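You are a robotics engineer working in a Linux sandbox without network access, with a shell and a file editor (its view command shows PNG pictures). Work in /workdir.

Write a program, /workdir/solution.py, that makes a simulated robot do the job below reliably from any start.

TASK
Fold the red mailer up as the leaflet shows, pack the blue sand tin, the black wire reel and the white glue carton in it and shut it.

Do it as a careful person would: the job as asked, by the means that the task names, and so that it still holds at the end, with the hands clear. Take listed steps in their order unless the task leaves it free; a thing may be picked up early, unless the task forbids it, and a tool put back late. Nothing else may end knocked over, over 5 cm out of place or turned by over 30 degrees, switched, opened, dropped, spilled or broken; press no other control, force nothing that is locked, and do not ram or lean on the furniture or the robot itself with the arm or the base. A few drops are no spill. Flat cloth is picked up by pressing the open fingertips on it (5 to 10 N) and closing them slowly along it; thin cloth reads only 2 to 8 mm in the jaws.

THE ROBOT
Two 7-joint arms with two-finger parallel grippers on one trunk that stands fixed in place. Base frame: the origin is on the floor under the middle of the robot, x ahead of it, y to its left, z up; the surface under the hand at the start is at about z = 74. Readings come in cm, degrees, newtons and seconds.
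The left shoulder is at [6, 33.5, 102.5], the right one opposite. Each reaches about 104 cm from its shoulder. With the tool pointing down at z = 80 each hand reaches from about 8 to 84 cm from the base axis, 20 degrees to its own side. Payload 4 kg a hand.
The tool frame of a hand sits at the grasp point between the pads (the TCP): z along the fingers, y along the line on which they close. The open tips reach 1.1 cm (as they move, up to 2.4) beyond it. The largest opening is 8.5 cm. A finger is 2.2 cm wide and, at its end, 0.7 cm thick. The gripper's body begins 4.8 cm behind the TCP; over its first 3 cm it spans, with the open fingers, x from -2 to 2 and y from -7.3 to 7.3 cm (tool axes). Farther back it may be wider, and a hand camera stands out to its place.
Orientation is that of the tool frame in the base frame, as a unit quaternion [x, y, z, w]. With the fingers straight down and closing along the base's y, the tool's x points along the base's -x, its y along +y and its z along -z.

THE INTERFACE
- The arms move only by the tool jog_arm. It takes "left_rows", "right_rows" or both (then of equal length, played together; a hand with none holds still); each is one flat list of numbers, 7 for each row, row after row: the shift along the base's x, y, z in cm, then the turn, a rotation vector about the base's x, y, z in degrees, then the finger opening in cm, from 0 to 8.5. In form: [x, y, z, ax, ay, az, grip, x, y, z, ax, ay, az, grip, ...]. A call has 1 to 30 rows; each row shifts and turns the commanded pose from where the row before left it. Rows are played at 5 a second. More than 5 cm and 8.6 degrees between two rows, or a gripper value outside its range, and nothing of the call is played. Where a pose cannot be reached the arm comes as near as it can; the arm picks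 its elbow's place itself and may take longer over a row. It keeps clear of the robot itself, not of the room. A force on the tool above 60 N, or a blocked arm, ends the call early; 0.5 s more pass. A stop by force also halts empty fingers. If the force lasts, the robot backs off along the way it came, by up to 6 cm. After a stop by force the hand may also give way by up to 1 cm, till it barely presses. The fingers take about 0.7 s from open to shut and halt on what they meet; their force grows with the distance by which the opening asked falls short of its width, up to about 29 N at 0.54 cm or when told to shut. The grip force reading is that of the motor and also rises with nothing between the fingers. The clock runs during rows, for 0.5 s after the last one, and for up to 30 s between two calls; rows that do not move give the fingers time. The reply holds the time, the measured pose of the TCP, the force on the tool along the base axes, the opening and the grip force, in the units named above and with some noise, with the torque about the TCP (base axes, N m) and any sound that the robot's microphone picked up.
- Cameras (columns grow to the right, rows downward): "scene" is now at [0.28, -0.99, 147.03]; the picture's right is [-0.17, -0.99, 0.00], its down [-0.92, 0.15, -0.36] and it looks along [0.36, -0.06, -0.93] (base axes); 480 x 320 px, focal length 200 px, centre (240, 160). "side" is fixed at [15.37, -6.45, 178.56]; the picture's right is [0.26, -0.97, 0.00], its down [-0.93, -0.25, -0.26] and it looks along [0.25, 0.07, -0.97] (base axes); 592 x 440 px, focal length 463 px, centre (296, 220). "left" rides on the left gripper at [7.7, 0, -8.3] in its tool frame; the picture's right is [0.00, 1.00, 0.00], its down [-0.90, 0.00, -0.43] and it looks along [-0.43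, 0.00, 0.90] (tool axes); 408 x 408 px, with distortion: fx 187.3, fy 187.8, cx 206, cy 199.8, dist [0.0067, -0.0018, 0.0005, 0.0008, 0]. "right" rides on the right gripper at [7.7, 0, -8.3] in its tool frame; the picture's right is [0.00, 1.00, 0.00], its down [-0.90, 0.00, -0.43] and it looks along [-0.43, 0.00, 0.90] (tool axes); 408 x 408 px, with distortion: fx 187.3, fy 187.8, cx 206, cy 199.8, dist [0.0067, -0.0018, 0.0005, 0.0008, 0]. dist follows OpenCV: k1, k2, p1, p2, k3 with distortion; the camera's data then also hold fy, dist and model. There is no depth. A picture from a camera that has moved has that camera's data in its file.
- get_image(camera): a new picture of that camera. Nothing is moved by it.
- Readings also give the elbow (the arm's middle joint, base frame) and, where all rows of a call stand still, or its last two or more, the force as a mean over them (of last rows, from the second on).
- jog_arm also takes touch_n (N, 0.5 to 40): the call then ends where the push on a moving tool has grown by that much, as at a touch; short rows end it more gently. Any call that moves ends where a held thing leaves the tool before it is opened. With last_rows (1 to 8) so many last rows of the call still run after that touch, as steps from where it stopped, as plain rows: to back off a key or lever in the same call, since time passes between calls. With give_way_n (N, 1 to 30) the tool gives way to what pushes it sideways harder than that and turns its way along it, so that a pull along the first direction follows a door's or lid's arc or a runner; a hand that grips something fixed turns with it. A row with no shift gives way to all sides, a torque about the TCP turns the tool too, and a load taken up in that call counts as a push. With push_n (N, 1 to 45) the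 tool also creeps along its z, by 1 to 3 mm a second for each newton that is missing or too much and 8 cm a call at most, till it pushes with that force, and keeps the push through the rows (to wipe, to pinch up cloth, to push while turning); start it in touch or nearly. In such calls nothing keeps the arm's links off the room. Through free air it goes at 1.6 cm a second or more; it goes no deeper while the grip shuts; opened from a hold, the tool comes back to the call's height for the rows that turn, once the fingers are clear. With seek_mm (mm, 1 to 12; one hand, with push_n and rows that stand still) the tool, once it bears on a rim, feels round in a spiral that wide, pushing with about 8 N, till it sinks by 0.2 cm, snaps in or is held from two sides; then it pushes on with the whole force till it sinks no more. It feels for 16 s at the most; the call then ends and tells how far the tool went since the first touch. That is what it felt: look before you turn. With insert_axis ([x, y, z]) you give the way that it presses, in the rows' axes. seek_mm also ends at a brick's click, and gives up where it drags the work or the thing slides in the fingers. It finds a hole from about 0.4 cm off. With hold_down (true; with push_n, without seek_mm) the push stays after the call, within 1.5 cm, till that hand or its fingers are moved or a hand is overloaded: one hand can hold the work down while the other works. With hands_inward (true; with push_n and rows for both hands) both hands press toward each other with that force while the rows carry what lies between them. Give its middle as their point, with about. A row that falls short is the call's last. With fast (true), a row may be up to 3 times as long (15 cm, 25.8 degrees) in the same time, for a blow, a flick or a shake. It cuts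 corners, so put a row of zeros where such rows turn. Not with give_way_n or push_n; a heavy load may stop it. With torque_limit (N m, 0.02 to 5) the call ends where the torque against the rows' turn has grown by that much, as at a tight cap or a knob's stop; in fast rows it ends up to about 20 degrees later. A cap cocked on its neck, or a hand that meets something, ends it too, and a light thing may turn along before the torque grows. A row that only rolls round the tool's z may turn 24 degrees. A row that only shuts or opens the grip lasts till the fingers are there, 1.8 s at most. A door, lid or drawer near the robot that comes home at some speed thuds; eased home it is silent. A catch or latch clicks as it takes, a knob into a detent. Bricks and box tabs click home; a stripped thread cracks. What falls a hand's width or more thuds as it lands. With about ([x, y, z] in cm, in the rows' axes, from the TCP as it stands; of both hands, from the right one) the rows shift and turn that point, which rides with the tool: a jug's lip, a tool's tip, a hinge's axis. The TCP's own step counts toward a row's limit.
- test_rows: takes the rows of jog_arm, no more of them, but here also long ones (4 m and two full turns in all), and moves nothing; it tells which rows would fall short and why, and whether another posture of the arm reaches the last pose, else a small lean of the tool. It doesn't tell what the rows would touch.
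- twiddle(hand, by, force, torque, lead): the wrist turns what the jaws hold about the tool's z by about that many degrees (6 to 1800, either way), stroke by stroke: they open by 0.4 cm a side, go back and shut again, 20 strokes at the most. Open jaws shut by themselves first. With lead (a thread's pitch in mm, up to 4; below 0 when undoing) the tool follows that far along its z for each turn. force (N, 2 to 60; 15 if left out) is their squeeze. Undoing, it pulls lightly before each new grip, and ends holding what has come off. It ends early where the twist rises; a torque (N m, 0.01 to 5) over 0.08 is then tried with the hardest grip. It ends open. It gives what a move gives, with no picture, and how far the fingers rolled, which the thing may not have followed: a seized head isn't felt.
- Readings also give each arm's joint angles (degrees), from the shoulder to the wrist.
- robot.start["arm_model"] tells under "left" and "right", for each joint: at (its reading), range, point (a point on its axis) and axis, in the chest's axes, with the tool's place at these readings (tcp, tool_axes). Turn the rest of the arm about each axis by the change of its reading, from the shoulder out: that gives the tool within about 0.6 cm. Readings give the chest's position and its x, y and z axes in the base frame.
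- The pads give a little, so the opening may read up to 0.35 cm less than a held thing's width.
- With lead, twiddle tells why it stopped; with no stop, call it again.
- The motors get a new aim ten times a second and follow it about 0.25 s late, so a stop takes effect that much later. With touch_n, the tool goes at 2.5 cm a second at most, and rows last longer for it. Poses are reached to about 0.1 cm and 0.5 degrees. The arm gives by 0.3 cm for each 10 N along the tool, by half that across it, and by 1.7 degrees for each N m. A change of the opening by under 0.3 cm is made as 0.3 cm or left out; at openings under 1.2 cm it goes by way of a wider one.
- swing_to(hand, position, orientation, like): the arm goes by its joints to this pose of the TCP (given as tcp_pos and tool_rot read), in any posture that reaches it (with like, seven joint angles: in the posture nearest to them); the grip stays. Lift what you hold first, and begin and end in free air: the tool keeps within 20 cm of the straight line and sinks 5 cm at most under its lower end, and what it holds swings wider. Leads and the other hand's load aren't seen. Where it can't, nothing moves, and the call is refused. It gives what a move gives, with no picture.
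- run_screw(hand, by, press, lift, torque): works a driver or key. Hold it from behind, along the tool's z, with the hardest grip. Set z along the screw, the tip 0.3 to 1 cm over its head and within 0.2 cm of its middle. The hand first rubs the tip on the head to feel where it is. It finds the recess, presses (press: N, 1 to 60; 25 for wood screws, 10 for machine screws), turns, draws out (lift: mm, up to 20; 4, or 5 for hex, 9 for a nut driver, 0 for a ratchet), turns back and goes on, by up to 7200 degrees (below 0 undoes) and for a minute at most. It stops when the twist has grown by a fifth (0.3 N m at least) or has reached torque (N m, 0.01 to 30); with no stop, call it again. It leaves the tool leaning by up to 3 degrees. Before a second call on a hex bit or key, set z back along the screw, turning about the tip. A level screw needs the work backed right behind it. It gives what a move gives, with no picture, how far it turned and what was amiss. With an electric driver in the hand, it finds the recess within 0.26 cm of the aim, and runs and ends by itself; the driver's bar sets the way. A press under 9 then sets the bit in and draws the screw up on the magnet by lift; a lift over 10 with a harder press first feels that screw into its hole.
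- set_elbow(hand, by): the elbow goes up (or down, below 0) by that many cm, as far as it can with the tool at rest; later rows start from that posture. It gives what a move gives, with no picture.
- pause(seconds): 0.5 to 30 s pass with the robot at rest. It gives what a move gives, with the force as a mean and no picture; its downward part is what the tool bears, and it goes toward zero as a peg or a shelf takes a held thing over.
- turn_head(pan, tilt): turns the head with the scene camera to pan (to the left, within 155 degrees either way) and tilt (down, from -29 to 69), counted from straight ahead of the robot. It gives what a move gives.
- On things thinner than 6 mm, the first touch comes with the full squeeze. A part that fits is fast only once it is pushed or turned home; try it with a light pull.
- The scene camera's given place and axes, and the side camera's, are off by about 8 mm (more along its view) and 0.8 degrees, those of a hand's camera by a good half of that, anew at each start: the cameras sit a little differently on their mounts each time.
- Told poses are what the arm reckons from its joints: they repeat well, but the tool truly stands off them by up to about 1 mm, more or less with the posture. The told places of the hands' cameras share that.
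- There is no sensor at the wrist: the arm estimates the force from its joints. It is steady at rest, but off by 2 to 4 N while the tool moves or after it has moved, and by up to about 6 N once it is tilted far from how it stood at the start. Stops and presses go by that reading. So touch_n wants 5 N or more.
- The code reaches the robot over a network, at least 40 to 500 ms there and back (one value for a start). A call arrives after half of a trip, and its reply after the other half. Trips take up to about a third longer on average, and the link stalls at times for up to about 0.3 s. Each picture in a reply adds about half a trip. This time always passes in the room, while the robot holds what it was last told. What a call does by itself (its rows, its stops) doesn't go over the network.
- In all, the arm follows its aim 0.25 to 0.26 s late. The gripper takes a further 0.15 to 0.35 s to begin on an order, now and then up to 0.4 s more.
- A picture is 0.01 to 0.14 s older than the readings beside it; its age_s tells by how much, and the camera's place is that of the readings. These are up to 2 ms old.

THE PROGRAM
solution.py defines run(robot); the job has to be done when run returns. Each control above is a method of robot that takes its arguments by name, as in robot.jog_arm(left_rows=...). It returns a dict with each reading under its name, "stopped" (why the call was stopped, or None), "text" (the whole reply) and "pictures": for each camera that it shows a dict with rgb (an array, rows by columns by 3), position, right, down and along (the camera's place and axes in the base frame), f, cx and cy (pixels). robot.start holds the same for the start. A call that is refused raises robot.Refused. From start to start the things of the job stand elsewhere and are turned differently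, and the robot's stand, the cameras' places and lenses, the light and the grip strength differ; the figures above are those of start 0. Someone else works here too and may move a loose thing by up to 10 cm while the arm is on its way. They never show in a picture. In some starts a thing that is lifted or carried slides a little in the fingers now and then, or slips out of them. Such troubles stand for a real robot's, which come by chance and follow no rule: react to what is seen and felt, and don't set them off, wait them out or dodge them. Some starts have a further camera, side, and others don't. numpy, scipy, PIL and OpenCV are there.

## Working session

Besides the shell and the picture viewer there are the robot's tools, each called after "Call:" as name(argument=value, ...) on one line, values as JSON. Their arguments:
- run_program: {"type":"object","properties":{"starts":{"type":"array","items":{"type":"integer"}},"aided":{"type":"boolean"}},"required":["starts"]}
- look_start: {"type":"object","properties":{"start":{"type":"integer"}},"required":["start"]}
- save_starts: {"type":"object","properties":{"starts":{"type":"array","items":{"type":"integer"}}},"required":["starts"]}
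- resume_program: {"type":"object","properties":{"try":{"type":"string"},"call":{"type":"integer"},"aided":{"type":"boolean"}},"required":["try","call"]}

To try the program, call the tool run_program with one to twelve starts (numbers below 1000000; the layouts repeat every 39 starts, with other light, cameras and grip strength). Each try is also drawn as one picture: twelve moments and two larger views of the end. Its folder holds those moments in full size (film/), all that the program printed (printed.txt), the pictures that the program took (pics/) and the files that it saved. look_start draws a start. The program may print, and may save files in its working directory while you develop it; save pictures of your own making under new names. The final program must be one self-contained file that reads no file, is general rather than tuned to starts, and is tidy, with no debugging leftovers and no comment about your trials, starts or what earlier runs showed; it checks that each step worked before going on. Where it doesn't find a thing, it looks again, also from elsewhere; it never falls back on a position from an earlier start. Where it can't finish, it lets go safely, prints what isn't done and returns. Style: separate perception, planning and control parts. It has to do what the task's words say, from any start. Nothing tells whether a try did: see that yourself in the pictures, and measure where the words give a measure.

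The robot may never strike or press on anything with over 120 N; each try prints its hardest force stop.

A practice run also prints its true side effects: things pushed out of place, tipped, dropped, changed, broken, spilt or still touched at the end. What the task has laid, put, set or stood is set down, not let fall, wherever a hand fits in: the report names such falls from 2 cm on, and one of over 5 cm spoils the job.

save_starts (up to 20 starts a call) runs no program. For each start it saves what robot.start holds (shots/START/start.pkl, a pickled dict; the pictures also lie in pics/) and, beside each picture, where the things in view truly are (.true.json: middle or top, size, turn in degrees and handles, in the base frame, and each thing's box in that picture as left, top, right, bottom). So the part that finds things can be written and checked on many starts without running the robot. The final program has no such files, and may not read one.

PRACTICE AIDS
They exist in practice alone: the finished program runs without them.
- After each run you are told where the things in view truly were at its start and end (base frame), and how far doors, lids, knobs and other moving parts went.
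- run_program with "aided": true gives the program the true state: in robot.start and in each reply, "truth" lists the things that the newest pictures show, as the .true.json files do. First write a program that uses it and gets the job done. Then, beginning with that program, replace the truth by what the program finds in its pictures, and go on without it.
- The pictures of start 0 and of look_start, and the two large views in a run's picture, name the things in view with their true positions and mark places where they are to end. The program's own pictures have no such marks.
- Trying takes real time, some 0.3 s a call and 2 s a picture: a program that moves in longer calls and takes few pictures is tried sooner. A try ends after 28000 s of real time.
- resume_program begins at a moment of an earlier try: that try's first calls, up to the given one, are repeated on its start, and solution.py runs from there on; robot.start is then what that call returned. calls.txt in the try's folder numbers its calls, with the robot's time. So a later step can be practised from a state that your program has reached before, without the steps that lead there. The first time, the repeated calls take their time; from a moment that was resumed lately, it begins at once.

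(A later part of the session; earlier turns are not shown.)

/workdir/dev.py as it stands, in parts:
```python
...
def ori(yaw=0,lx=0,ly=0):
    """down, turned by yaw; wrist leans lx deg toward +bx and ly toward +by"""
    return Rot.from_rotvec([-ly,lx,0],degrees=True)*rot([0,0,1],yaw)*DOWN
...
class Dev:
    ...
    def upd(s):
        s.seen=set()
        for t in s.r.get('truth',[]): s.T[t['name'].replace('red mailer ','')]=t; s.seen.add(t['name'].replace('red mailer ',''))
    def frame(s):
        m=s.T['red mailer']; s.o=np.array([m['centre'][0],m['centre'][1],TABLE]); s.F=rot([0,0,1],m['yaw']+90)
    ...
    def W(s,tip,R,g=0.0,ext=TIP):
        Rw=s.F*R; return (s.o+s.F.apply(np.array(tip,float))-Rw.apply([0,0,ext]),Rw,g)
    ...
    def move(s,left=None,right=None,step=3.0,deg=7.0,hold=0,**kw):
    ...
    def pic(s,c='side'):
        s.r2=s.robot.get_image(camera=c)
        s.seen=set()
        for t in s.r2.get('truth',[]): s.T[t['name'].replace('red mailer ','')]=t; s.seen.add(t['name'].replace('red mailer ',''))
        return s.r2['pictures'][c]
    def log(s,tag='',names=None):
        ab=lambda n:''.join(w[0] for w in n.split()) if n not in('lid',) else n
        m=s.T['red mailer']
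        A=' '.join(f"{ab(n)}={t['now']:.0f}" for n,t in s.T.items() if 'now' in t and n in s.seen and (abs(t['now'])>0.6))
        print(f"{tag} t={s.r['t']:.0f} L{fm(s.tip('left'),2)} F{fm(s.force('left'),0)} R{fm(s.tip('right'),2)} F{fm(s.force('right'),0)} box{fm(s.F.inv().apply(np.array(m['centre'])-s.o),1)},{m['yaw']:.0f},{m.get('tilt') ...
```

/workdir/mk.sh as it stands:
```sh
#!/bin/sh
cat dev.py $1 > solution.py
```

Call:
run_program(starts=[38], aided=true)

```text
start 38: the program ran to its end; ended at 54 s after 31 calls; force stops 0; side effects: kit box is still touched; picture: runs/007_start38/film.png
truly, at the start (base frame, cm): red mailer middle [54.8, 10.7, 74.1], turned -84.0 degrees; blue sand tin middle [48.9, -29.7, 76.5], turned -40.0 degrees; red mailer inside top [55.2, 10.7, 74.3], turned -84.0 degrees; black wire reel middle [53.8, -23.9, 76.3], turned -40.0 degrees; white glue carton middle [58.4, -18.5, 76.3], turned -40.0 degrees; refill goods board middle [53.5, -24.2, 74.5], turned -40.0 degrees; red mailer left outer wall middle [53.5, 22.8, 74.1], turned to -0.0 degrees (shut 90.0, open 0.0); red mailer left front ear middle [45.3, 21.2, 74.1], turned to -0.0 degrees (shut 90.0, open 0.0); red mailer left wall top middle [53.2, 26.0, 74.1], turned to 0.0 degrees (shut 90.0, open 0.0); red mailer left inner wall middle [52.9, 29.2, 74.1], turned to 0.0 degrees (shut 90.0, open 0.0); red mailer front wall middle [46.4, 9.7, 74.1], turned to 0.0 degrees (shut 90.0, open 0.0); red mailer left back ear middle [62.0, 23.0, 74.1], turned to 0.0 degrees (shut 90.0, open 0.0); red mailer back wall middle [63.4, 11.6, 74.1], turned to -0.0 degrees (shut 90.0, open 0.0); red mailer left lid wing middle [70.7, 22.7, 74.1],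 turned to 0.0 degrees (shut 90.0, open 0.0); red mailer right front ear middle [47.7, -1.7, 74.1], turned to -0.0 degrees (shut 90.0, open 0.0); red mailer right outer wall middle [56.1, -1.5, 74.1], turned to -0.0 degrees (shut 90.0, open 0.0)
truly, at the end (base frame, cm): red mailer middle [55.4, 10.7, 74.1], turned -81.0 degrees; blue sand tin middle [48.9, -29.7, 76.5], turned -40.0 degrees; red mailer inside top [55.8, 10.8, 74.3], turned -81.0 degrees; black wire reel middle [53.8, -23.9, 76.3], turned -40.0 degrees; white glue carton middle [58.4, -18.5, 76.3], turned -40.0 degrees; red mailer left outer wall middle [53.6, 22.8, 74.2], turned to 0.0 degrees (shut 90.0, open 0.0); red mailer front wall middle [47.0, 9.4, 74.1], turned to 0.0 degrees (shut 90.0, open 0.0); red mailer right front ear middle [48.8, -1.9, 74.2], turned to 0.0 degrees (shut 90.0, open 0.0); red mailer left wall top middle [53.1, 26.0, 74.2], turned to -0.0 degrees (shut 90.0, open 0.0); red mailer left front ear middle [45.4, 20.8, 74.2], turned to 0.0 degrees (shut 90.0, open 0.0); red mailer left back ear middle [62.1, 23.3, 74.2], turned to 0.0 degrees (shut 90.0, open 0.0); red mailer back wall middle [63.9, 12.0, 74.1], turned to 0.0 degrees (shut 90.0, open 0.0); red mailer left inner wall middle [52.7, 29.2, 74.2], turned to -0.0 degrees (shut 90.0, open 0.0); red mailer right outer wall middle [57.3, -1.4, 74.2], turned to 0.0 degrees (shut 90.0, open 0.0); red mailer right wall top middle [57.7, -4.6, 74.2], turned to -0.0 degrees (shut 90.0, open 0.0); red mailer left lid wing middle [70.8, 23.5, 74.2], turned to 0.0 degrees (shut 90.0, open 0.0)
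truly, parts that move: red mailer left outer wall turns from 90 (shut) to 0 (open) degrees: -0 at the start, -0 to -0 on the way, 0 at the end; red mailer left front ear turns from 90 (shut) to 0 (open) degrees: -0 at the start, -0 to -0 on the way, 0 at the end; red mailer left wall top turns from 90 (shut) to 0 (open) degrees: 0 at the start, 0 to 0 on the way, -0 at the end; red mailer left inner wall turns from 90 (shut) to 0 (open) degrees: 0 at the start, 0 to 0 on the way, -0 at the end; red mailer front wall turns from 90 (shut) to 0 (open) degrees: 0 at the start, 0 to 4.8 on the way, 0 at the end; red mailer left back ear turns from 90 (shut) to 0 (open) degrees: 0 at the start, 0 to 0 on the way, 0 at the end; red mailer back wall turns from 90 (shut) to 0 (open) degrees: -0 at the start, -0 to -0 on the way, 0 at the end; red mailer left lid wing turns from 90 (shut) to 0 (open) degrees: 0 at the start, 0 to 0 on the way, 0 at the end
OFF left 0.7 0.3
touchL t=9 L(0.08,4.98,0.30) F(-7,2,15) R(-13.59,-5.96,1.01) F(1,0,0) box(0.1,-0.1,0.1),-84,0 
in 0 0.4 t=13 L(0.19,4.99,0.29) F(-5,1,15) R(-12.23,-6.05,0.00) F(-5,1,2) box(0.2,0.0,0.1),-83,0 
 lift t=14 L(0.19,4.99,0.29) F(-5,1,14) R(-12.23,-6.07,0.16) F(-4,1,-2) box(0.2,0.0,0.1),-83,0 fw=2
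 lift t=15 L(0.20,4.99,0.29) F(-4,1,14) R(-12.22,-6.05,0.32) F(-3,0,-3) box(0.3,0.0,0.1),-83,0 fw=3
 lift t=17 L(0.22,4.98,0.29) F(-4,1,14) R(-12.00,-6.06,0.79) F(-1,1,-2) box(0.3,0.0,0.1),-83,0 fw=1
 lift t=19 L(0.21,4.98,0.29) F(-4,1,14) R(-11.91,-6.04,1.45) F(-1,0,-1) box(0.3,0.0,0.1),-83,0 fw=1
in 0 0.7 t=24 L(0.37,5.01,0.30) F(-3,2,18) R(-11.71,-6.13,0.00) F(-6,-1,4) box(0.6,-0.1,0.1),-82,0 
 lift t=25 L(0.37,5.01,0.30) F(-2,1,14) R(-11.71,-6.15,0.11) F(-5,0,1) box(0.6,-0.1,0.1),-82,0 fw=1
 lift t=26 L(0.37,5.00,0.30) F(-2,1,14) R(-11.65,-6.16,0.27) F(-4,0,0) box(0.6,-0.1,0.1),-82,0 fw=3
 lift t=27 L(0.39,5.00,0.30) F(-2,1,14) R(-11.61,-6.13,0.66) F(-3,2,0) box(0.6,-0.1,0.1),-81,0 fw=5
 lift t=29 L(0.39,5.00,0.30) F(-2,1,14) R(-11.27,-6.08,1.51) F(0,0,0) box(0.6,-0.1,0.1),-81,0 
in 90 0.5 t=36 L(0.39,4.99,0.30) F(-2,1,14) R(-10.94,-5.94,0.23) F(-2,1,2) box(0.6,-0.1,0.1),-81,0 
 lift t=38 L(0.39,4.99,0.30) F(-2,1,14) R(-10.88,-6.03,0.35) F(0,1,0) box(0.6,-0.1,0.1),-81,0 
 lift t=39 L(0.39,4.99,0.30) F(-2,1,14) R(-10.91,-5.98,0.60) F(-2,0,0) box(0.6,-0.1,0.1),-81,0 
 lift t=40 L(0.39,4.99,0.30) F(-2,1,14) R(-10.87,-6.06,0.97) F(-2,1,-1) box(0.6,-0.1,0.1),-81,0 
 lift t=43 L(0.39,4.99,0.30) F(-2,1,14) R(-10.73,-6.08,1.50) F(-2,0,0) box(0.6,-0.1,0.1),-81,0 
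in 90 0.8 t=48 L(0.39,4.99,0.30) F(-2,1,14) R(-10.54,-6.03,0.26) F(-2,0,3) box(0.6,-0.1,0.1),-81,0 
 lift t=49 L(0.39,4.99,0.30) F(-2,1,14) R(-10.59,-6.06,0.28) F(0,1,0) box(0.6,-0.1,0.1),-81,0 
 lift t=50 L(0.39,4.99,0.30) F(-2,1,14) R(-10.57,-6.08,0.52) F(1,0,-1) box(0.6,-0.1,0.1),-81,0 
 lift t=52 L(0.39,4.99,0.30) F(-2,1,14) R(-10.55,-6.10,0.98) F(1,-1,0) box(0.6,-0.1,0.1),-81,0 
 lift t=54 L(0.39,4.99,0.30) F(-2,1,14) R(-10.38,-6.07,1.58) F(0,1,0) box(0.6,-0.1,0.1),-81,0
```

```bash
cd /workdir; cat > e1.py <<'E'
def run(robot):
    d=Dev(robot); d.frame(); W=d.W
    RL=ori(0,10,20); RR=ori(0,0,0); Y=-2.5
    d.move(left=W([4,Y,15],RL),right=W([-13.5,Y,15],RR))
    d.move(left=W([4,Y,1.0],RL),right=W([-13.5,Y,1.0],RR))
    d.move(left=W([4,Y,-0.4],RL),step=0.2); d.log('touchL')
    half,pre,z0=1.1,0.6,0.0
    d.move(right=W([-13.5,Y,z0],RR),step=0.2)
    d.move(right=W([-11.42-half+pre,Y,z0],RR),step=0.2); d.log(f'in')
    for a in (2,4,8,14,20,28):
        d.move(right=W([-5.65-half+pre-5.77*np.cos(np.radians(a)),Y,z0+5.8*np.sin(np.radians(a))*(1-a/100)],RR),step=0.1); d.log(' lift')
    if d.T['front wall']['now']<6: return
    d.move(right=W([-5.65-half-3.8,Y,2],RR),step=0.3); d.log('x')
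    d.move(right=W([-14,Y,2],RR),step=0.5); d.log('back')
    d.move(right=W([-14,Y,0.3],RR),step=0.5)
    d.move(right=[W([-5.65-half-4.5,Y,0.3],RR),W([-5.65-half-2.5,Y,2],RR)],step=0.5); d.log('60')
    d.move(right=W([-14,Y,2],RR),step=0.5); d.log('back')
    d.move(right=W([-14,Y,0.8],RR),step=0.5)
    d.move(right=[W([-5.65-half-3,Y,0.8],RR),W([-5.65-half,Y,4],RR)],step=0.5); d.log('90')
    d.move(right=W([-14,Y,2],RR),step=0.5); d.log('back')
    d.r=robot.pause(seconds=5); d.upd(); d.log('5s')
    d.r=robot.pause(seconds=20); d.upd(); d.log('20s')
    d.move(right=[W([-5.65-half-2,Y,2],RR),W([-5.65-half,Y,4],RR),W([-5.65-half+2,Y,3.5],RR)],step=0.5); d.log('120')
    d.move(right=W([-14,Y,3.5],RR),step=0.5); d.log('back')
    d.r=robot.pause(seconds=5); d.upd(); d.log('5s')
    d.pic('right'); d.log()
E
./mk.sh e1.py
```

```text
(no output)
```

Call:
run_program(starts=[38], aided=true)

```text
start 38: the program ran to its end; ended at 21 s after 11 calls; force stops 0; side effects: kit box is still touched; kit box front is still touched; picture: runs/008_start38/film.png
truly, at the start (base frame, cm): red mailer middle [54.8, 10.7, 74.1], turned -84.0 degrees; blue sand tin middle [48.9, -29.7, 76.5], turned -40.0 degrees; red mailer inside top [55.2, 10.7, 74.3], turned -84.0 degrees; black wire reel middle [53.8, -23.9, 76.3], turned -40.0 degrees; white glue carton middle [58.4, -18.5, 76.3], turned -40.0 degrees; refill goods board middle [53.5, -24.2, 74.5], turned -40.0 degrees; red mailer left outer wall middle [53.5, 22.8, 74.1], turned to -0.0 degrees (shut 90.0, open 0.0); red mailer left front ear middle [45.3, 21.2, 74.1], turned to -0.0 degrees (shut 90.0, open 0.0); red mailer left wall top middle [53.2, 26.0, 74.1], turned to 0.0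 degrees (shut 90.0, open 0.0); red mailer left inner wall middle [52.9, 29.2, 74.1], turned to 0.0 degrees (shut 90.0, open 0.0); red mailer front wall middle [46.4, 9.7, 74.1], turned to 0.0 degrees (shut 90.0, open 0.0); red mailer left back ear middle [62.0, 23.0, 74.1], turned to 0.0 degrees (shut 90.0, open 0.0); red mailer back wall middle [63.4, 11.6, 74.1], turned to -0.0 degrees (shut 90.0, open 0.0); red mailer left lid wing middle [70.7, 22.7, 74.1], turned to 0.0 degrees (shut 90.0, open 0.0); red mailer right front ear middle [47.7, -1.7, 74.1], turned to -0.0 degrees (shut 90.0, open 0.0); red mailer right outer wall middle [56.1, -1.5, 74.1], turned to -0.0 degrees (shut 90.0, open 0.0)
truly, at the end (base frame, cm): red mailer middle [55.5, 10.7, 74.6], turned -84.0 degrees; blue sand tin middle [48.9, -29.7, 76.5], turned -40.0 degrees; red mailer inside top [55.9, 10.7, 74.7], turned -84.0 degrees; black wire reel middle [53.8, -23.9, 76.3], turned -40.0 degrees; white glue carton middle [58.4, -18.5, 76.3], turned -40.0 degrees; red mailer back wall middle [64.0, 11.5, 74.1], turned to 4.4 degrees (shut 90.0, open 0.0); red mailer front wall middle [47.1, 9.8, 75.5], turned to 4.9 degrees (shut 90.0, open 0.0); red mailer right front ear middle [48.3, -1.6, 75.5], turned to 0.0 degrees (shut 90.0, open 0.0); red mailer right back ear middle [65.0, 0.1, 74.1], turned to 0.0 degrees (shut 90.0, open 0.0); red mailer right outer wall middle [56.7, -1.5, 74.6], turned to 0.4 degrees (shut 90.0, open 0.0); red mailer lid middle [72.4, 12.4, 74.1], turned to -0.0 degrees (shut 90.0, open 0.0); red mailer left back ear middle [62.7, 23.0, 74.2], turned to 0.0 degrees (shut 90.0, open 0.0); red mailer right wall top middle [57.1, -4.7, 74.6], turned to -0.0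 degrees (shut 90.0, open 0.0); red mailer left front ear middle [46.0, 21.3, 75.5], turned to 0.0 degrees (shut 90.0, open 0.0); red mailer left outer wall middle [54.3, 22.9, 74.6], turned to 0.5 degrees (shut 90.0, open 0.0); red mailer right lid wing middle [73.5, 2.1, 74.1], turned to 0.0 degrees (shut 90.0, open 0.0)
truly, parts that move: red mailer left outer wall turns from 90 (shut) to 0 (open) degrees: -0 at the start, -0 to 0.5 on the way, 0.5 at the end; red mailer left front ear turns from 90 (shut) to 0 (open) degrees: -0 at the start, -0 to -0 on the way, 0 at the end; red mailer left wall top turns from 90 (shut) to 0 (open) degrees: 0 at the start, 0 to 0 on the way, 0 at the end; red mailer left inner wall turns from 90 (shut) to 0 (open) degrees: 0 at the start, 0 to 0 on the way, 0 at the end; red mailer front wall turns from 90 (shut) to 0 (open) degrees: 0 at the start, -0.1 to 4.9 on the way, 4.9 at the end; red mailer left back ear turns from 90 (shut) to 0 (open) degrees: 0 at the start, 0 to 0 on the way, 0 at the end; red mailer back wall turns from 90 (shut) to 0 (open) degrees: -0 at the start, -0 to 4.4 on the way, 4.4 at the end; red mailer left lid wing turns from 90 (shut) to 0 (open) degrees: 0 at the start, 0 to 0 on the way, 0 at the end
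OFF left 0.84 0.2
touchL t=9 L(4.06,-2.46,0.44) F(-8,5,14) R(-13.45,-2.42,1.11) F(-1,0,1) box(0.0,-0.1,0.1),-84,0 
in t=13 L(4.30,-2.51,0.43) F(-4,2,13) R(-12.13,-2.38,0.17) F(-6,1,4) box(0.4,0.0,0.2),-84,0 
 lift t=14 L(4.31,-2.51,0.43) F(-4,2,13) R(-12.12,-2.38,0.21) F(-5,1,1) box(0.4,0.0,0.2),-84,0 
 lift t=15 L(4.31,-2.51,0.43) F(-4,2,13) R(-12.15,-2.42,0.42) F(-5,1,0) box(0.4,0.0,0.2),-84,0 fw=2
 lift t=16 L(4.32,-2.52,0.44) F(-4,2,13) R(-12.12,-2.40,0.79) F(-4,2,-1) box(0.4,0.0,0.3),-84,1 fw=2 bw=1
 lift t=18 L(4.37,-2.52,0.45) F(-3,2,13) R(-12.03,-2.42,1.27) F(-6,2,-2) box(0.5,-0.2,0.4),-84,3 fw=3 bw=3
 lift t=19 L(4.47,-2.54,0.46) F(-1,1,13) R(-11.92,-2.38,1.59) F(-9,2,1) box(0.5,-0.1,0.5),-84,4 fw=4 bw=4
 lift t=21 L(4.59,-2.52,0.45) F(1,0,12) R(-11.70,-2.40,2.00) F(-10,1,1) box(0.7,-0.1,0.6),-84,4 fw=5 bw=4
```

```bash
cd /workdir; sed -i 's/W(\[4,Y,/W([-1,Y,/g; s/RL=ori(0,10,20)/RL=ori(0,18,22)/' e1.py; sed -i 's/W(\[-1,Y,-0.4\]/W([-1,Y,-0.3]/' e1.py; ./mk.sh e1.py
```

```text
(no output)
```

Call:
run_program(starts=[38], aided=true)

```text
start 38: the program ran to its end; ended at 19 s after 11 calls; force stops 0; side effects: kit box is still touched; picture: runs/009_start38/film.png
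truly, at the start (base frame, cm): red mailer middle [54.8, 10.7, 74.1], turned -84.0 degrees; blue sand tin middle [48.9, -29.7, 76.5], turned -40.0 degrees; red mailer inside top [55.2, 10.7, 74.3], turned -84.0 degrees; black wire reel middle [53.8, -23.9, 76.3], turned -40.0 degrees; white glue carton middle [58.4, -18.5, 76.3], turned -40.0 degrees; refill goods board middle [53.5, -24.2, 74.5], turned -40.0 degrees; red mailer left outer wall middle [53.5, 22.8, 74.1], turned to -0.0 degrees (shut 90.0, open 0.0); red mailer left front ear middle [45.3, 21.2, 74.1], turned to -0.0 degrees (shut 90.0, open 0.0); red mailer left wall top middle [53.2, 26.0, 74.1], turned to 0.0 degrees (shut 90.0, open 0.0); red mailer left inner wall middle [52.9, 29.2, 74.1], turned to 0.0 degrees (shut 90.0, open 0.0); red mailer front wall middle [46.4, 9.7, 74.1], turned to 0.0 degrees (shut 90.0, open 0.0); red mailer left back ear middle [62.0, 23.0, 74.1], turned to 0.0 degrees (shut 90.0, open 0.0); red mailer back wall middle [63.4, 11.6, 74.1], turned to -0.0 degrees (shut 90.0, open 0.0); red mailer left lid wing middle [70.7, 22.7, 74.1], turned to 0.0 degrees (shut 90.0, open 0.0); red mailer right front ear middle [47.7, -1.7, 74.1], turned to -0.0 degrees (shut 90.0, open 0.0); red mailer right outer wall middle [56.1, -1.5, 74.1], turned to -0.0 degrees (shut 90.0, open 0.0)
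truly, at the end (base frame, cm): red mailer middle [55.2, 10.6, 74.1], turned -84.0 degrees; blue sand tin middle [48.9, -29.7, 76.5], turned -40.0 degrees; red mailer inside top [55.6, 10.7, 74.3], turned -84.0 degrees; black wire reel middle [53.8, -23.9, 76.3], turned -40.0 degrees; white glue carton middle [58.4, -18.5, 76.3], turned -40.0 degrees; red mailer front wall middle [46.7, 9.8, 74.1], turned to 0.0 degrees (shut 90.0, open 0.0); red mailer back wall middle [63.7, 11.5, 74.1], turned to 0.0 degrees (shut 90.0, open 0.0); red mailer right front ear middle [48.0, -1.7, 74.2], turned to 0.0 degrees (shut 90.0, open 0.0); red mailer right outer wall middle [56.4, -1.6, 74.2], turned to 0.1 degrees (shut 90.0, open 0.0); red mailer right back ear middle [64.7, 0.1, 74.2], turned to 0.0 degrees (shut 90.0, open 0.0); red mailer right wall top middle [56.8, -4.8, 74.2], turned to -0.0 degrees (shut 90.0, open 0.0); red mailer left outer wall middle [54.0, 22.8, 74.2], turned to 0.2 degrees (shut 90.0, open 0.0); red mailer left front ear middle [45.7, 21.2, 74.2], turned to 0.0 degrees (shut 90.0, open 0.0); red mailer left back ear middle [62.4, 22.9, 74.2], turned to 0.0 degrees (shut 90.0, open 0.0); red mailer right inner wall middle [57.1, -7.9, 74.2], turned to -0.0 degrees (shut 90.0, open 0.0); red mailer left wall top middle [53.6, 26.0, 74.2], turned to -0.0 degrees (shut 90.0, open 0.0)
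truly, parts that move: red mailer left outer wall turns from 90 (shut) to 0 (open) degrees: -0 at the start, -0 to 0.2 on the way, 0.2 at the end; red mailer left front ear turns from 90 (shut) to 0 (open) degrees: -0 at the start, -0 to -0 on the way, 0 at the end; red mailer left wall top turns from 90 (shut) to 0 (open) degrees: 0 at the start, 0 to 0 on the way, -0 at the end; red mailer left inner wall turns from 90 (shut) to 0 (open) degrees: 0 at the start, 0 to 0 on the way, 0 at the end; red mailer front wall turns from 90 (shut) to 0 (open) degrees: 0 at the start, 0 to 8.8 on the way, 0 at the end; red mailer left back ear turns from 90 (shut) to 0 (open) degrees: 0 at the start, 0 to 0 on the way, 0 at the end; red mailer back wall turns from 90 (shut) to 0 (open) degrees: -0 at the start, -0 to -0 on the way, 0 at the end; red mailer left lid wing turns from 90 (shut) to 0 (open) degrees: 0 at the start, 0 to 0 on the way, 0 at the end
OFF left 0.9 0.4
touchL t=8 L(-0.92,-2.59,0.59) F(-6,6,18) R(-13.45,-2.49,1.08) F(1,0,0) box(0.0,-0.1,0.1),-84,0 
in t=11 L(-0.65,-2.59,0.60) F(-3,4,16) R(-12.19,-2.42,0.10) F(-10,0,2) box(0.4,-0.1,0.1),-84,0 
 lift t=12 L(-0.65,-2.59,0.60) F(-3,4,17) R(-12.16,-2.43,0.19) F(-8,1,0) box(0.4,-0.1,0.1),-84,0 fw=1
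 lift t=13 L(-0.64,-2.59,0.60) F(-2,4,16) R(-12.14,-2.43,0.38) F(-7,2,-1) box(0.4,-0.1,0.1),-84,0 fw=3
 lift t=14 L(-0.63,-2.60,0.60) F(-2,3,16) R(-12.12,-2.44,0.70) F(-7,2,-2) box(0.4,-0.1,0.1),-84,0 fw=6
 lift t=16 L(-0.62,-2.60,0.60) F(-2,3,16) R(-12.07,-2.47,1.08) F(-7,2,-3) box(0.4,-0.1,0.1),-84,0 fw=9
 lift t=18 L(-0.62,-2.60,0.60) F(-2,3,17) R(-11.51,-2.49,1.73) F(-1,2,-2) box(0.4,-0.1,0.1),-84,0 
 lift t=19 L(-0.62,-2.60,0.60) F(-2,3,16) R(-11.13,-2.50,2.06) F(-2,1,1) box(0.4,-0.1,0.1),-84,0
```

```bash
cd /workdir; cat > e1.py <<'E'
def run(robot):
    d=Dev(robot); d.frame(); W=d.W
    RL=ori(0,18,22); Y=-2.5
    d.move(left=W([1,0,15],RL))
    d.move(left=W([1,0,1.0],RL))
    d.move(left=W([1,0,0.2],RL),step=0.2); d.log('touchL')
    d.move(left=W([-8,0,0.2],RL),step=0.5); d.log('drag')
    d.move(left=W([-8,0,2],RL),step=0.5); d.frame()
    d.move(left=W([2,3,2],RL)); d.move(left=W([2,3,-0.2],RL),step=0.3); d.log('hold')
    Y=-3
    def P(a,r=4.8,lean=None):
        a=np.radians(a); n=np.array([-np.sin(a),0,-np.cos(a)]); u=np.array([-np.cos(a),0,np.sin(a)])
        return np.array([-5.65,Y,0.15])+r*u+n*0.75
    R=lambda a: ori(90,min(-5,-60+a*0.5),-10)
    d.move(right=W([-15,Y,15],R(0)))
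    d.move(right=W([-14,Y,-1.5],R(0)))
    d.move(right=W(P(-8),R(0)),step=0.5); d.log('under'); d.pic('right'); d.pic('side')
    last=0
    for A in (15,30,60,90,110,130):
        d.move(right=[W(P(a),R(a)) for a in range(0,A+1,5)],step=1); d.log(f'up {A}')
        d.move(right=[W(P(a),R(a)) for a in range(A,-6,-5)],step=1); d.log(f'  rel')
    d.r=robot.pause(seconds=5); d.upd(); d.log('5s')
    d.r=robot.pause(seconds=20); d.upd(); d.log('20s')
    d.pic('right'); d.log()
E
./mk.sh e1.py
```

```text
(no output)
```

Call:
run_program(starts=[38], aided=true)

```text
start 38: the program ran to its end; ended at 70 s after 27 calls; force stops 0; side effects: kit box is still touched; picture: runs/010_start38/film.png
truly, at the start (base frame, cm): red mailer middle [54.8, 10.7, 74.1], turned -84.0 degrees; blue sand tin middle [48.9, -29.7, 76.5], turned -40.0 degrees; red mailer inside top [55.2, 10.7, 74.3], turned -84.0 degrees; black wire reel middle [53.8, -23.9, 76.3], turned -40.0 degrees; white glue carton middle [58.4, -18.5, 76.3], turned -40.0 degrees; refill goods board middle [53.5, -24.2, 74.5], turned -40.0 degrees; red mailer left outer wall middle [53.5, 22.8, 74.1], turned to -0.0 degrees (shut 90.0, open 0.0); red mailer left front ear middle [45.3, 21.2, 74.1], turned to -0.0 degrees (shut 90.0, open 0.0); red mailer left wall top middle [53.2, 26.0, 74.1], turned to 0.0 degrees (shut 90.0, open 0.0); red mailer left inner wall middle [52.9, 29.2, 74.1], turned to 0.0 degrees (shut 90.0, open 0.0); red mailer front wall middle [46.4, 9.7, 74.1], turned to 0.0 degrees (shut 90.0, open 0.0); red mailer left back ear middle [62.0, 23.0, 74.1], turned to 0.0 degrees (shut 90.0, open 0.0); red mailer back wall middle [63.4, 11.6, 74.1], turned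 to -0.0 degrees (shut 90.0, open 0.0); red mailer left lid wing middle [70.7, 22.7, 74.1], turned to 0.0 degrees (shut 90.0, open 0.0); red mailer right front ear middle [47.7, -1.7, 74.1], turned to -0.0 degrees (shut 90.0, open 0.0); red mailer right outer wall middle [56.1, -1.5, 74.1], turned to -0.0 degrees (shut 90.0, open 0.0)
truly, at the end (base frame, cm): red mailer middle [50.0, 9.8, 74.1], turned -83.0 degrees; blue sand tin middle [48.9, -29.7, 76.5], turned -40.0 degrees; red mailer inside top [50.4, 9.8, 74.3], turned -83.0 degrees; black wire reel middle [53.8, -23.9, 76.3], turned -40.0 degrees; white glue carton middle [58.4, -18.5, 76.3], turned -40.0 degrees; red mailer front wall middle [41.6, 8.8, 74.2], turned to 0.1 degrees (shut 90.0, open 0.0); red mailer back wall middle [58.6, 10.8, 74.1], turned to 0.0 degrees (shut 90.0, open 0.0); red mailer left outer wall middle [48.6, 21.9, 74.2], turned to 0.0 degrees (shut 90.0, open 0.0); red mailer left back ear middle [57.1, 22.2, 74.2], turned to 0.1 degrees (shut 90.0, open 0.0); red mailer right front ear middle [43.0, -2.6, 74.2], turned to -0.0 degrees (shut 90.0, open 0.0); red mailer left wall top middle [48.3, 25.2, 74.2], turned to -0.0 degrees (shut 90.0, open 0.0); red mailer left front ear middle [40.4, 20.2, 74.2], turned to 0.0 degrees (shut 90.0, open 0.0); red mailer right outer wall middle [51.5, -2.4, 74.2], turned to 0.0 degrees (shut 90.0, open 0.0); red mailer lid middle [66.9, 11.7, 74.2], turned to -0.0 degrees (shut 90.0, open 0.0); red mailer left inner wall middle [47.9, 28.3, 74.2], turned to -0.0 degrees (shut 90.0, open 0.0); red mailer left lid wing middle [65.8, 22.0, 74.1], turned to 0.0 degrees (shut 90.0, open 0.0)
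truly, parts that move: red mailer left outer wall turns from 90 (shut) to 0 (open) degrees: -0 at the start, -0 to -0 on the way, 0 at the end; red mailer left front ear turns from 90 (shut) to 0 (open) degrees: -0 at the start, -0 to -0 on the way, 0 at the end; red mailer left wall top turns from 90 (shut) to 0 (open) degrees: 0 at the start, 0 to 0 on the way, -0 at the end; red mailer left inner wall turns from 90 (shut) to 0 (open) degrees: 0 at the start, 0 to 0 on the way, -0 at the end; red mailer front wall turns from 90 (shut) to 0 (open) degrees: 0 at the start, 0 to 0.1 on the way, 0.1 at the end; red mailer left back ear turns from 90 (shut) to 0 (open) degrees: 0 at the start, 0 to 0.1 on the way, 0.1 at the end; red mailer back wall turns from 90 (shut) to 0 (open) degrees: -0 at the start, -0 to -0 on the way, 0 at the end; red mailer left lid wing turns from 90 (shut) to 0 (open) degrees: 0 at the start, 0 to 0 on the way, 0 at the end
83,0 
STOP ["right hand out of reach, approached as far as the arm can: row 1 (row 1: the arm would meet the robot's body; short by 1.0 cm and 1.0 degrees)"]
  rel t=24 L(2.02,2.99,0.59) F(-7,3,18) R(-12.61,-9.44,15.26) F(1,1,0) box(0.0,0.0,0.1),-83,0 
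STOP ["right hand out of reach, approached as far as the arm can: row 1 (row 1: the arm would meet the robot's body; short by 1.0 cm and 1.0 degrees)"]
up 60 t=25 L(2.02,2.99,0.59) F(-7,3,18) R(-12.61,-9.44,15.26) F(1,1,0) box(0.0,0.0,0.1),-83,0 
STOP ["right hand out of reach, approached as far as the arm can: row 17 (row 17: the arm would meet the robot's body; short by 0.5 cm and 2.0 degrees)"]
  rel t=29 L(2.03,2.98,0.59) F(-7,3,18) R(-9.29,-3.05,3.35) F(-1,2,0) box(0.0,0.0,0.1),-83,0 
STOP ["right hand out of reach, approached as far as the arm can: row 1 (row 1: the arm would meet the robot's body; short by 0.8 cm and 4.0 degrees)"]
up 90 t=29 L(2.03,2.98,0.59) F(-7,3,18) R(-9.29,-3.04,3.36) F(-1,2,0) box(0.0,0.0,0.1),-83,0 
STOP ["right hand out of reach, approached as far as the arm can: row 14 (row 14: the arm would meet the robot's body; short by 0.5 cm and 2.0 degrees)"]
  rel t=33 L(2.03,2.98,0.59) F(-7,3,18) R(-9.30,-3.02,3.33) F(1,1,0) box(0.0,0.0,0.1),-83,0 
STOP ["right hand out of reach, approached as far as the arm can: row 1 (row 1: the arm would meet the robot's body; short by 0.8 cm and 4.0 degrees)"]
up 110 t=34 L(2.03,2.98,0.59) F(-7,3,18) R(-9.29,-3.01,3.34) F(1,1,0) box(0.0,0.0,0.1),-83,0 
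STOP ["right hand out of reach, approached as far as the arm can: row 19 (row 19: the arm would meet the robot's body; short by 0.5 cm and 2.0 degrees)"]
  rel t=38 L(2.04,2.96,0.59) F(-7,3,18) R(-8.99,-3.06,3.70) F(0,2,1) box(0.0,0.0,0.1),-83,0 
STOP ["right hand out of reach, approached as far as the arm can: row 1 (row 1: the arm would meet the robot's body; short by 0.9 cm and 5.0 degrees)"]
up 130 t=39 L(2.04,2.96,0.59) F(-7,3,18) R(-8.98,-3.06,3.69) F(0,2,1) box(0.0,0.0,0.1),-83,0 
STOP ["right hand out of reach, approached as far as the arm can: row 23 (row 23: the arm would meet the robot's body; short by 0.5 cm and 2.0 degrees)"]
  rel t=44 L(2.03,2.95,0.59) F(-7,3,18) R(-9.08,-2.95,3.62) F(-1,2,0) box(0.0,0.0,0.1),-83,0 
5s t=49 L(2.04,2.94,0.59) F(-7,3,18) R(-9.08,-2.93,3.63) F(-1,1,0) box(0.0,0.0,0.1),-83,0 
20s t=70 L(2.06,2.93,0.59) F(-6,2,18) R(-9.08,-2.93,3.63) F(-1,1,0) box(0.0,0.0,0.1),-83,0 
 t=70 L(2.06,2.93,0.59) F(-6,2,18) R(-9.08,-2.93,3.63) F(-1,1,0) box(0.0,0.0,0.1),-83,0
```

```bash
cd /workdir; cat > e1.py <<'E'
def run(robot):
    d=Dev(robot); d.frame(); W=d.W
    RL=ori(0,18,22); Y=-2.5
    d.move(left=W([1,0,15],RL))
    d.move(left=W([1,0,1.0],RL))
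    d.move(left=W([1,0,0.0],RL),step=0.2); d.log('touchL')
    d.move(left=W([-6.5,0,0.0],RL),step=0.5); d.log('drag')
    d.move(left=W([-6.5,0,2],RL),step=0.5); d.frame()
    d.move(left=W([2,3,2],RL)); d.move(left=W([2,3,-0.3],RL),step=0.3); d.log('hold')
    Y=-3
    def P(a,r=4.8,lean=None):
        a=np.radians(a); n=np.array([-np.sin(a),0,-np.cos(a)]); u=np.array([-np.cos(a),0,np.sin(a)])
        return np.array([-5.65,Y,0.15])+r*u+n*0.75
    R=lambda a: ori(90,min(-3,-32+max(0,a-40)*0.5),-10)
    d.move(right=W([-15,Y,10],R(0)))
    d.move(right=W([-14,Y,-2.0],R(0)))
    d.move(right=W([-11.6,Y,-2.0],R(0)),step=0.5); d.log('under'); d.pic('right'); d.pic('side')
    for A in (20,40,70,90,110,130):
        if d.move(right=[W(P(a,4.2),R(a)) for a in range(-20,A+1,10)],step=1): return
        d.log(f'up {A}')
        d.move(right=[W(P(a,4.2),R(a)) for a in range(A,-21,-10)],step=1); d.log(f'  rel')
    d.r=robot.pause(seconds=10); d.upd(); d.log('10s')
    d.pic('right'); d.log()
E
./mk.sh e1.py
```

```text
(no output)
```

Call:
run_program(starts=[38], aided=true)

```text
start 38: the program ran to its end; ended at 26 s after 15 calls; force stops 2, the hardest at 69 N; side effects: kit box is still touched; picture: runs/011_start38/film.png
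truly, at the start (base frame, cm): red mailer middle [54.8, 10.7, 74.1], turned -84.0 degrees; blue sand tin middle [48.9, -29.7, 76.5], turned -40.0 degrees; red mailer inside top [55.2, 10.7, 74.3], turned -84.0 degrees; black wire reel middle [53.8, -23.9, 76.3], turned -40.0 degrees; white glue carton middle [58.4, -18.5, 76.3], turned -40.0 degrees; refill goods board middle [53.5, -24.2, 74.5], turned -40.0 degrees; red mailer left outer wall middle [53.5, 22.8, 74.1], turned to -0.0 degrees (shut 90.0, open 0.0); red mailer left front ear middle [45.3, 21.2, 74.1], turned to -0.0 degrees (shut 90.0, open 0.0); red mailer left wall top middle [53.2, 26.0, 74.1], turned to 0.0 degrees (shut 90.0, open 0.0); red mailer left inner wall middle [52.9, 29.2, 74.1], turned to 0.0 degrees (shut 90.0, open 0.0); red mailer front wall middle [46.4, 9.7, 74.1], turned to 0.0 degrees (shut 90.0, open 0.0); red mailer left back ear middle [62.0, 23.0, 74.1], turned to 0.0 degrees (shut 90.0, open 0.0); red mailer back wall middle [63.4, 11.6, 74.1], turned to -0.0 degrees (shut 90.0, open 0.0); red mailer left lid wing middle [70.7, 22.7, 74.1], turned to 0.0 degrees (shut 90.0, open 0.0); red mailer right front ear middle [47.7, -1.7, 74.1], turned to -0.0 degrees (shut 90.0, open 0.0); red mailer right outer wall middle [56.1, -1.5, 74.1], turned to -0.0 degrees (shut 90.0, open 0.0)
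truly, at the end (base frame, cm): red mailer middle [50.6, 9.8, 74.1], turned -84.0 degrees; blue sand tin middle [48.9, -29.7, 76.5], turned -40.0 degrees; red mailer inside top [51.0, 9.9, 74.3], turned -84.0 degrees; black wire reel middle [53.8, -23.9, 76.3], turned -40.0 degrees; white glue carton middle [58.4, -18.5, 76.3], turned -40.0 degrees; red mailer front wall middle [42.1, 8.9, 74.2], turned to 0.1 degrees (shut 90.0, open 0.0); red mailer back wall middle [59.1, 10.8, 74.2], turned to 0.0 degrees (shut 90.0, open 0.0); red mailer left outer wall middle [49.3, 22.0, 74.2], turned to 0.0 degrees (shut 90.0, open 0.0); red mailer right front ear middle [43.5, -2.5, 74.2], turned to 0.0 degrees (shut 90.0, open 0.0); red mailer left back ear middle [57.7, 22.2, 74.2], turned to 0.0 degrees (shut 90.0, open 0.0); red mailer left wall top middle [48.9, 25.2, 74.2], turned to -0.0 degrees (shut 90.0, open 0.0); red mailer left front ear middle [41.0, 20.3, 74.2], turned to 0.0 degrees (shut 90.0, open 0.0); red mailer lid middle [67.5, 11.7, 74.2], turned to -0.0 degrees (shut 90.0, open 0.0); red mailer left inner wall middle [48.6, 28.4, 74.2], turned to -0.0 degrees (shut 90.0, open 0.0); red mailer left lid wing middle [66.4, 22.0, 74.2], turned to 0.0 degrees (shut 90.0, open 0.0); red mailer right outer wall middle [51.9, -2.3, 74.2], turned to 0.0 degrees (shut 90.0, open 0.0)
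truly, parts that move: red mailer left outer wall turns from 90 (shut) to 0 (open) degrees: -0 at the start, -0 to -0 on the way, 0 at the end; red mailer left front ear turns from 90 (shut) to 0 (open) degrees: -0 at the start, -0 to -0 on the way, 0 at the end; red mailer left wall top turns from 90 (shut) to 0 (open) degrees: 0 at the start, 0 to 0 on the way, -0 at the end; red mailer left inner wall turns from 90 (shut) to 0 (open) degrees: 0 at the start, 0 to 0 on the way, -0 at the end; red mailer front wall turns from 90 (shut) to 0 (open) degrees: 0 at the start, 0 to 0.1 on the way, 0.1 at the end; red mailer left back ear turns from 90 (shut) to 0 (open) degrees: 0 at the start, 0 to 0 on the way, 0 at the end; red mailer back wall turns from 90 (shut) to 0 (open) degrees: -0 at the start, -0 to -0 on the way, 0 at the end; red mailer left lid wing turns from 90 (shut) to 0 (open) degrees: 0 at the start, 0 to 0 on the way, 0 at the end
OFF left 0.63 0.1
touchL t=5 L(1.07,-0.06,0.62) F(-4,4,14) R(-3.29,-50.39,21.22) F(-1,0,-1) box(0.0,0.0,0.1),-84,0 
OFF left 0.76 0.8
drag t=8 L(-5.99,-0.02,0.59) F(3,1,11) R(-3.27,-50.39,21.21) F(-1,2,-1) box(-4.2,-0.4,0.1),-84,0 
OFF left 0.89 0.3
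hold t=13 L(2.01,3.01,0.59) F(-5,5,21) R(1.06,-50.05,21.23) F(-1,2,-1) box(0.0,0.0,0.1),-84,0 
OFF right 0.97 0.9
under t=21 L(2.02,3.00,0.59) F(-5,5,20) R(-12.58,-2.92,-1.84) F(-15,0,6) box(0.1,0.0,0.1),-84,0 
OFF right 2.86 4.3
up 20 t=23 L(2.02,3.00,0.59) F(-5,5,21) R(-12.48,-3.24,-0.62) F(-23,8,-13) box(0.1,0.0,0.1),-84,0 
STOP stopped in row 5 (right hand): the force on the tool passed its limit at 65 N (the readings are from after the stop); the commanded pose is now the measured one
  rel t=25 L(2.08,2.98,0.64) F(-2,2,6) R(-12.52,-3.20,-0.91) F(-4,-1,7) box(0.1,-0.1,0.1),-84,0 
STOP stopped in row 5 (right hand): the force on the tool passed its limit at 69 N (the readings are from after the stop); the commanded pose is now the measured one
```

```bash
cd /workdir; cat > e1.py <<'E'
def arc(d,h,hinge,u,L,pre,half,Rf,angles,names,step=0.3,drop=0.0):
    hinge=np.array(hinge,float); u=np.array(u,float)
    for a in angles:
        p=hinge+u*(L*np.cos(np.radians(a))+half-pre)+[0,0,L*np.sin(np.radians(a))-0.05]
        d.move(**{h:d.W(p,Rf)},step=step); d.log(f' lift {a}')
def run(robot):
    d=Dev(robot); d.frame(); W=d.W
    x=d.o[0]
    if x>54:
        RL=ori(0,18,22); RR=ori(0,0,0); Y=-2.5
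        d.move(left=W([-1,Y,15],RL),right=W([-13.5,Y,15],RR))
        d.move(left=W([-1,Y,1.0],RL),right=W([-13.5,Y,0.5],RR))
        d.move(left=W([-1,Y,-0.9],RL),right=W([-13.5,Y,-0.1],RR),step=0.3); d.log('touchL')
        arc(d,'right',[-5.65,Y,0],[-1,0,0],5.77,1.2,1.1,RR,(0,5,10,15,22,30),0,step=0.2)
        if d.T['front wall']['now']<6: return
        ex=0.6
        d.move(right=W([-5.65+ex-1.1-4.3,Y,2.8],RR),step=0.3); d.log('x')
        d.move(right=W([-13,Y,2.8],RR),step=0.5); d.log('back')
        d.move(right=W([-13,Y,0.3],RR))
        for A in (60,90,110,130):
            def P(a,r=4.2):
                a=np.radians(a); return np.array([-5.65+ex,Y,0.15])+r*np.array([-np.cos(a),0,np.sin(a)])+[-1.25,0,0]
            d.move(right=[W([-11,Y,0.3],RR),W([-9,Y,1],RR)]+[W(P(a),RR) for a in range(60,A+1,10)],step=0.7); d.log(f'up {A}')
            d.move(right=[W(P(a),RR) for a in range(A,59,-10)]+[W([-13,Y,1],RR)],step=1); d.log(f'  rel')
        d.r=robot.pause(seconds=10); d.upd(); d.log('10s')
    elif x<41:
        RL=ori(0,0,25); RR=ori(90,0,0)
        d.move(left=W([0,-4,15],RL),right=W([0,-23,15],RR))
        d.move(left=W([0,-4,1.0],RL),right=W([0,-23,0.5],RR)); d.pic('right');d.pic('side')
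        d.move(left=W([0,-4,-0.5],RL),right=W([0,-23,-0.1],RR),step=0.3); d.log('touchL')
        arc(d,'right',[0,-9.32,0],[0,-1,0],12.03,0.7,1.1,RR,(0,3,6,10,15,22,30),0,step=0.2)
        d.pic('right')
        d.move(right=W([0,-23,6],RR)); d.log('rel')
    else:
        RL=ori(0,-10,25); RR=ori(0,0,0)
        d.move(left=W([3,0,15],RL),right=W([26,0,25],RR))
        d.move(left=W([3,0,1.0],RL),right=[W([29,0,10],RR),W([29,0,0.5],RR)]); d.pic('right')
        d.move(left=W([3,0,-0.5],RL),right=W([29,0,-0.1],RR),step=0.3); d.log('touchL')
        arc(d,'right',[5.65,0,0],[1,0,0],21.85,0.7,1.1,RR,(0,2,4,6,10,15,22,30),0,step=0.3)
        d.pic('right')
        d.move(right=W([29,0,12],RR)); d.log('rel')
E
./mk.sh e1.py
```

```text
(no output)
```

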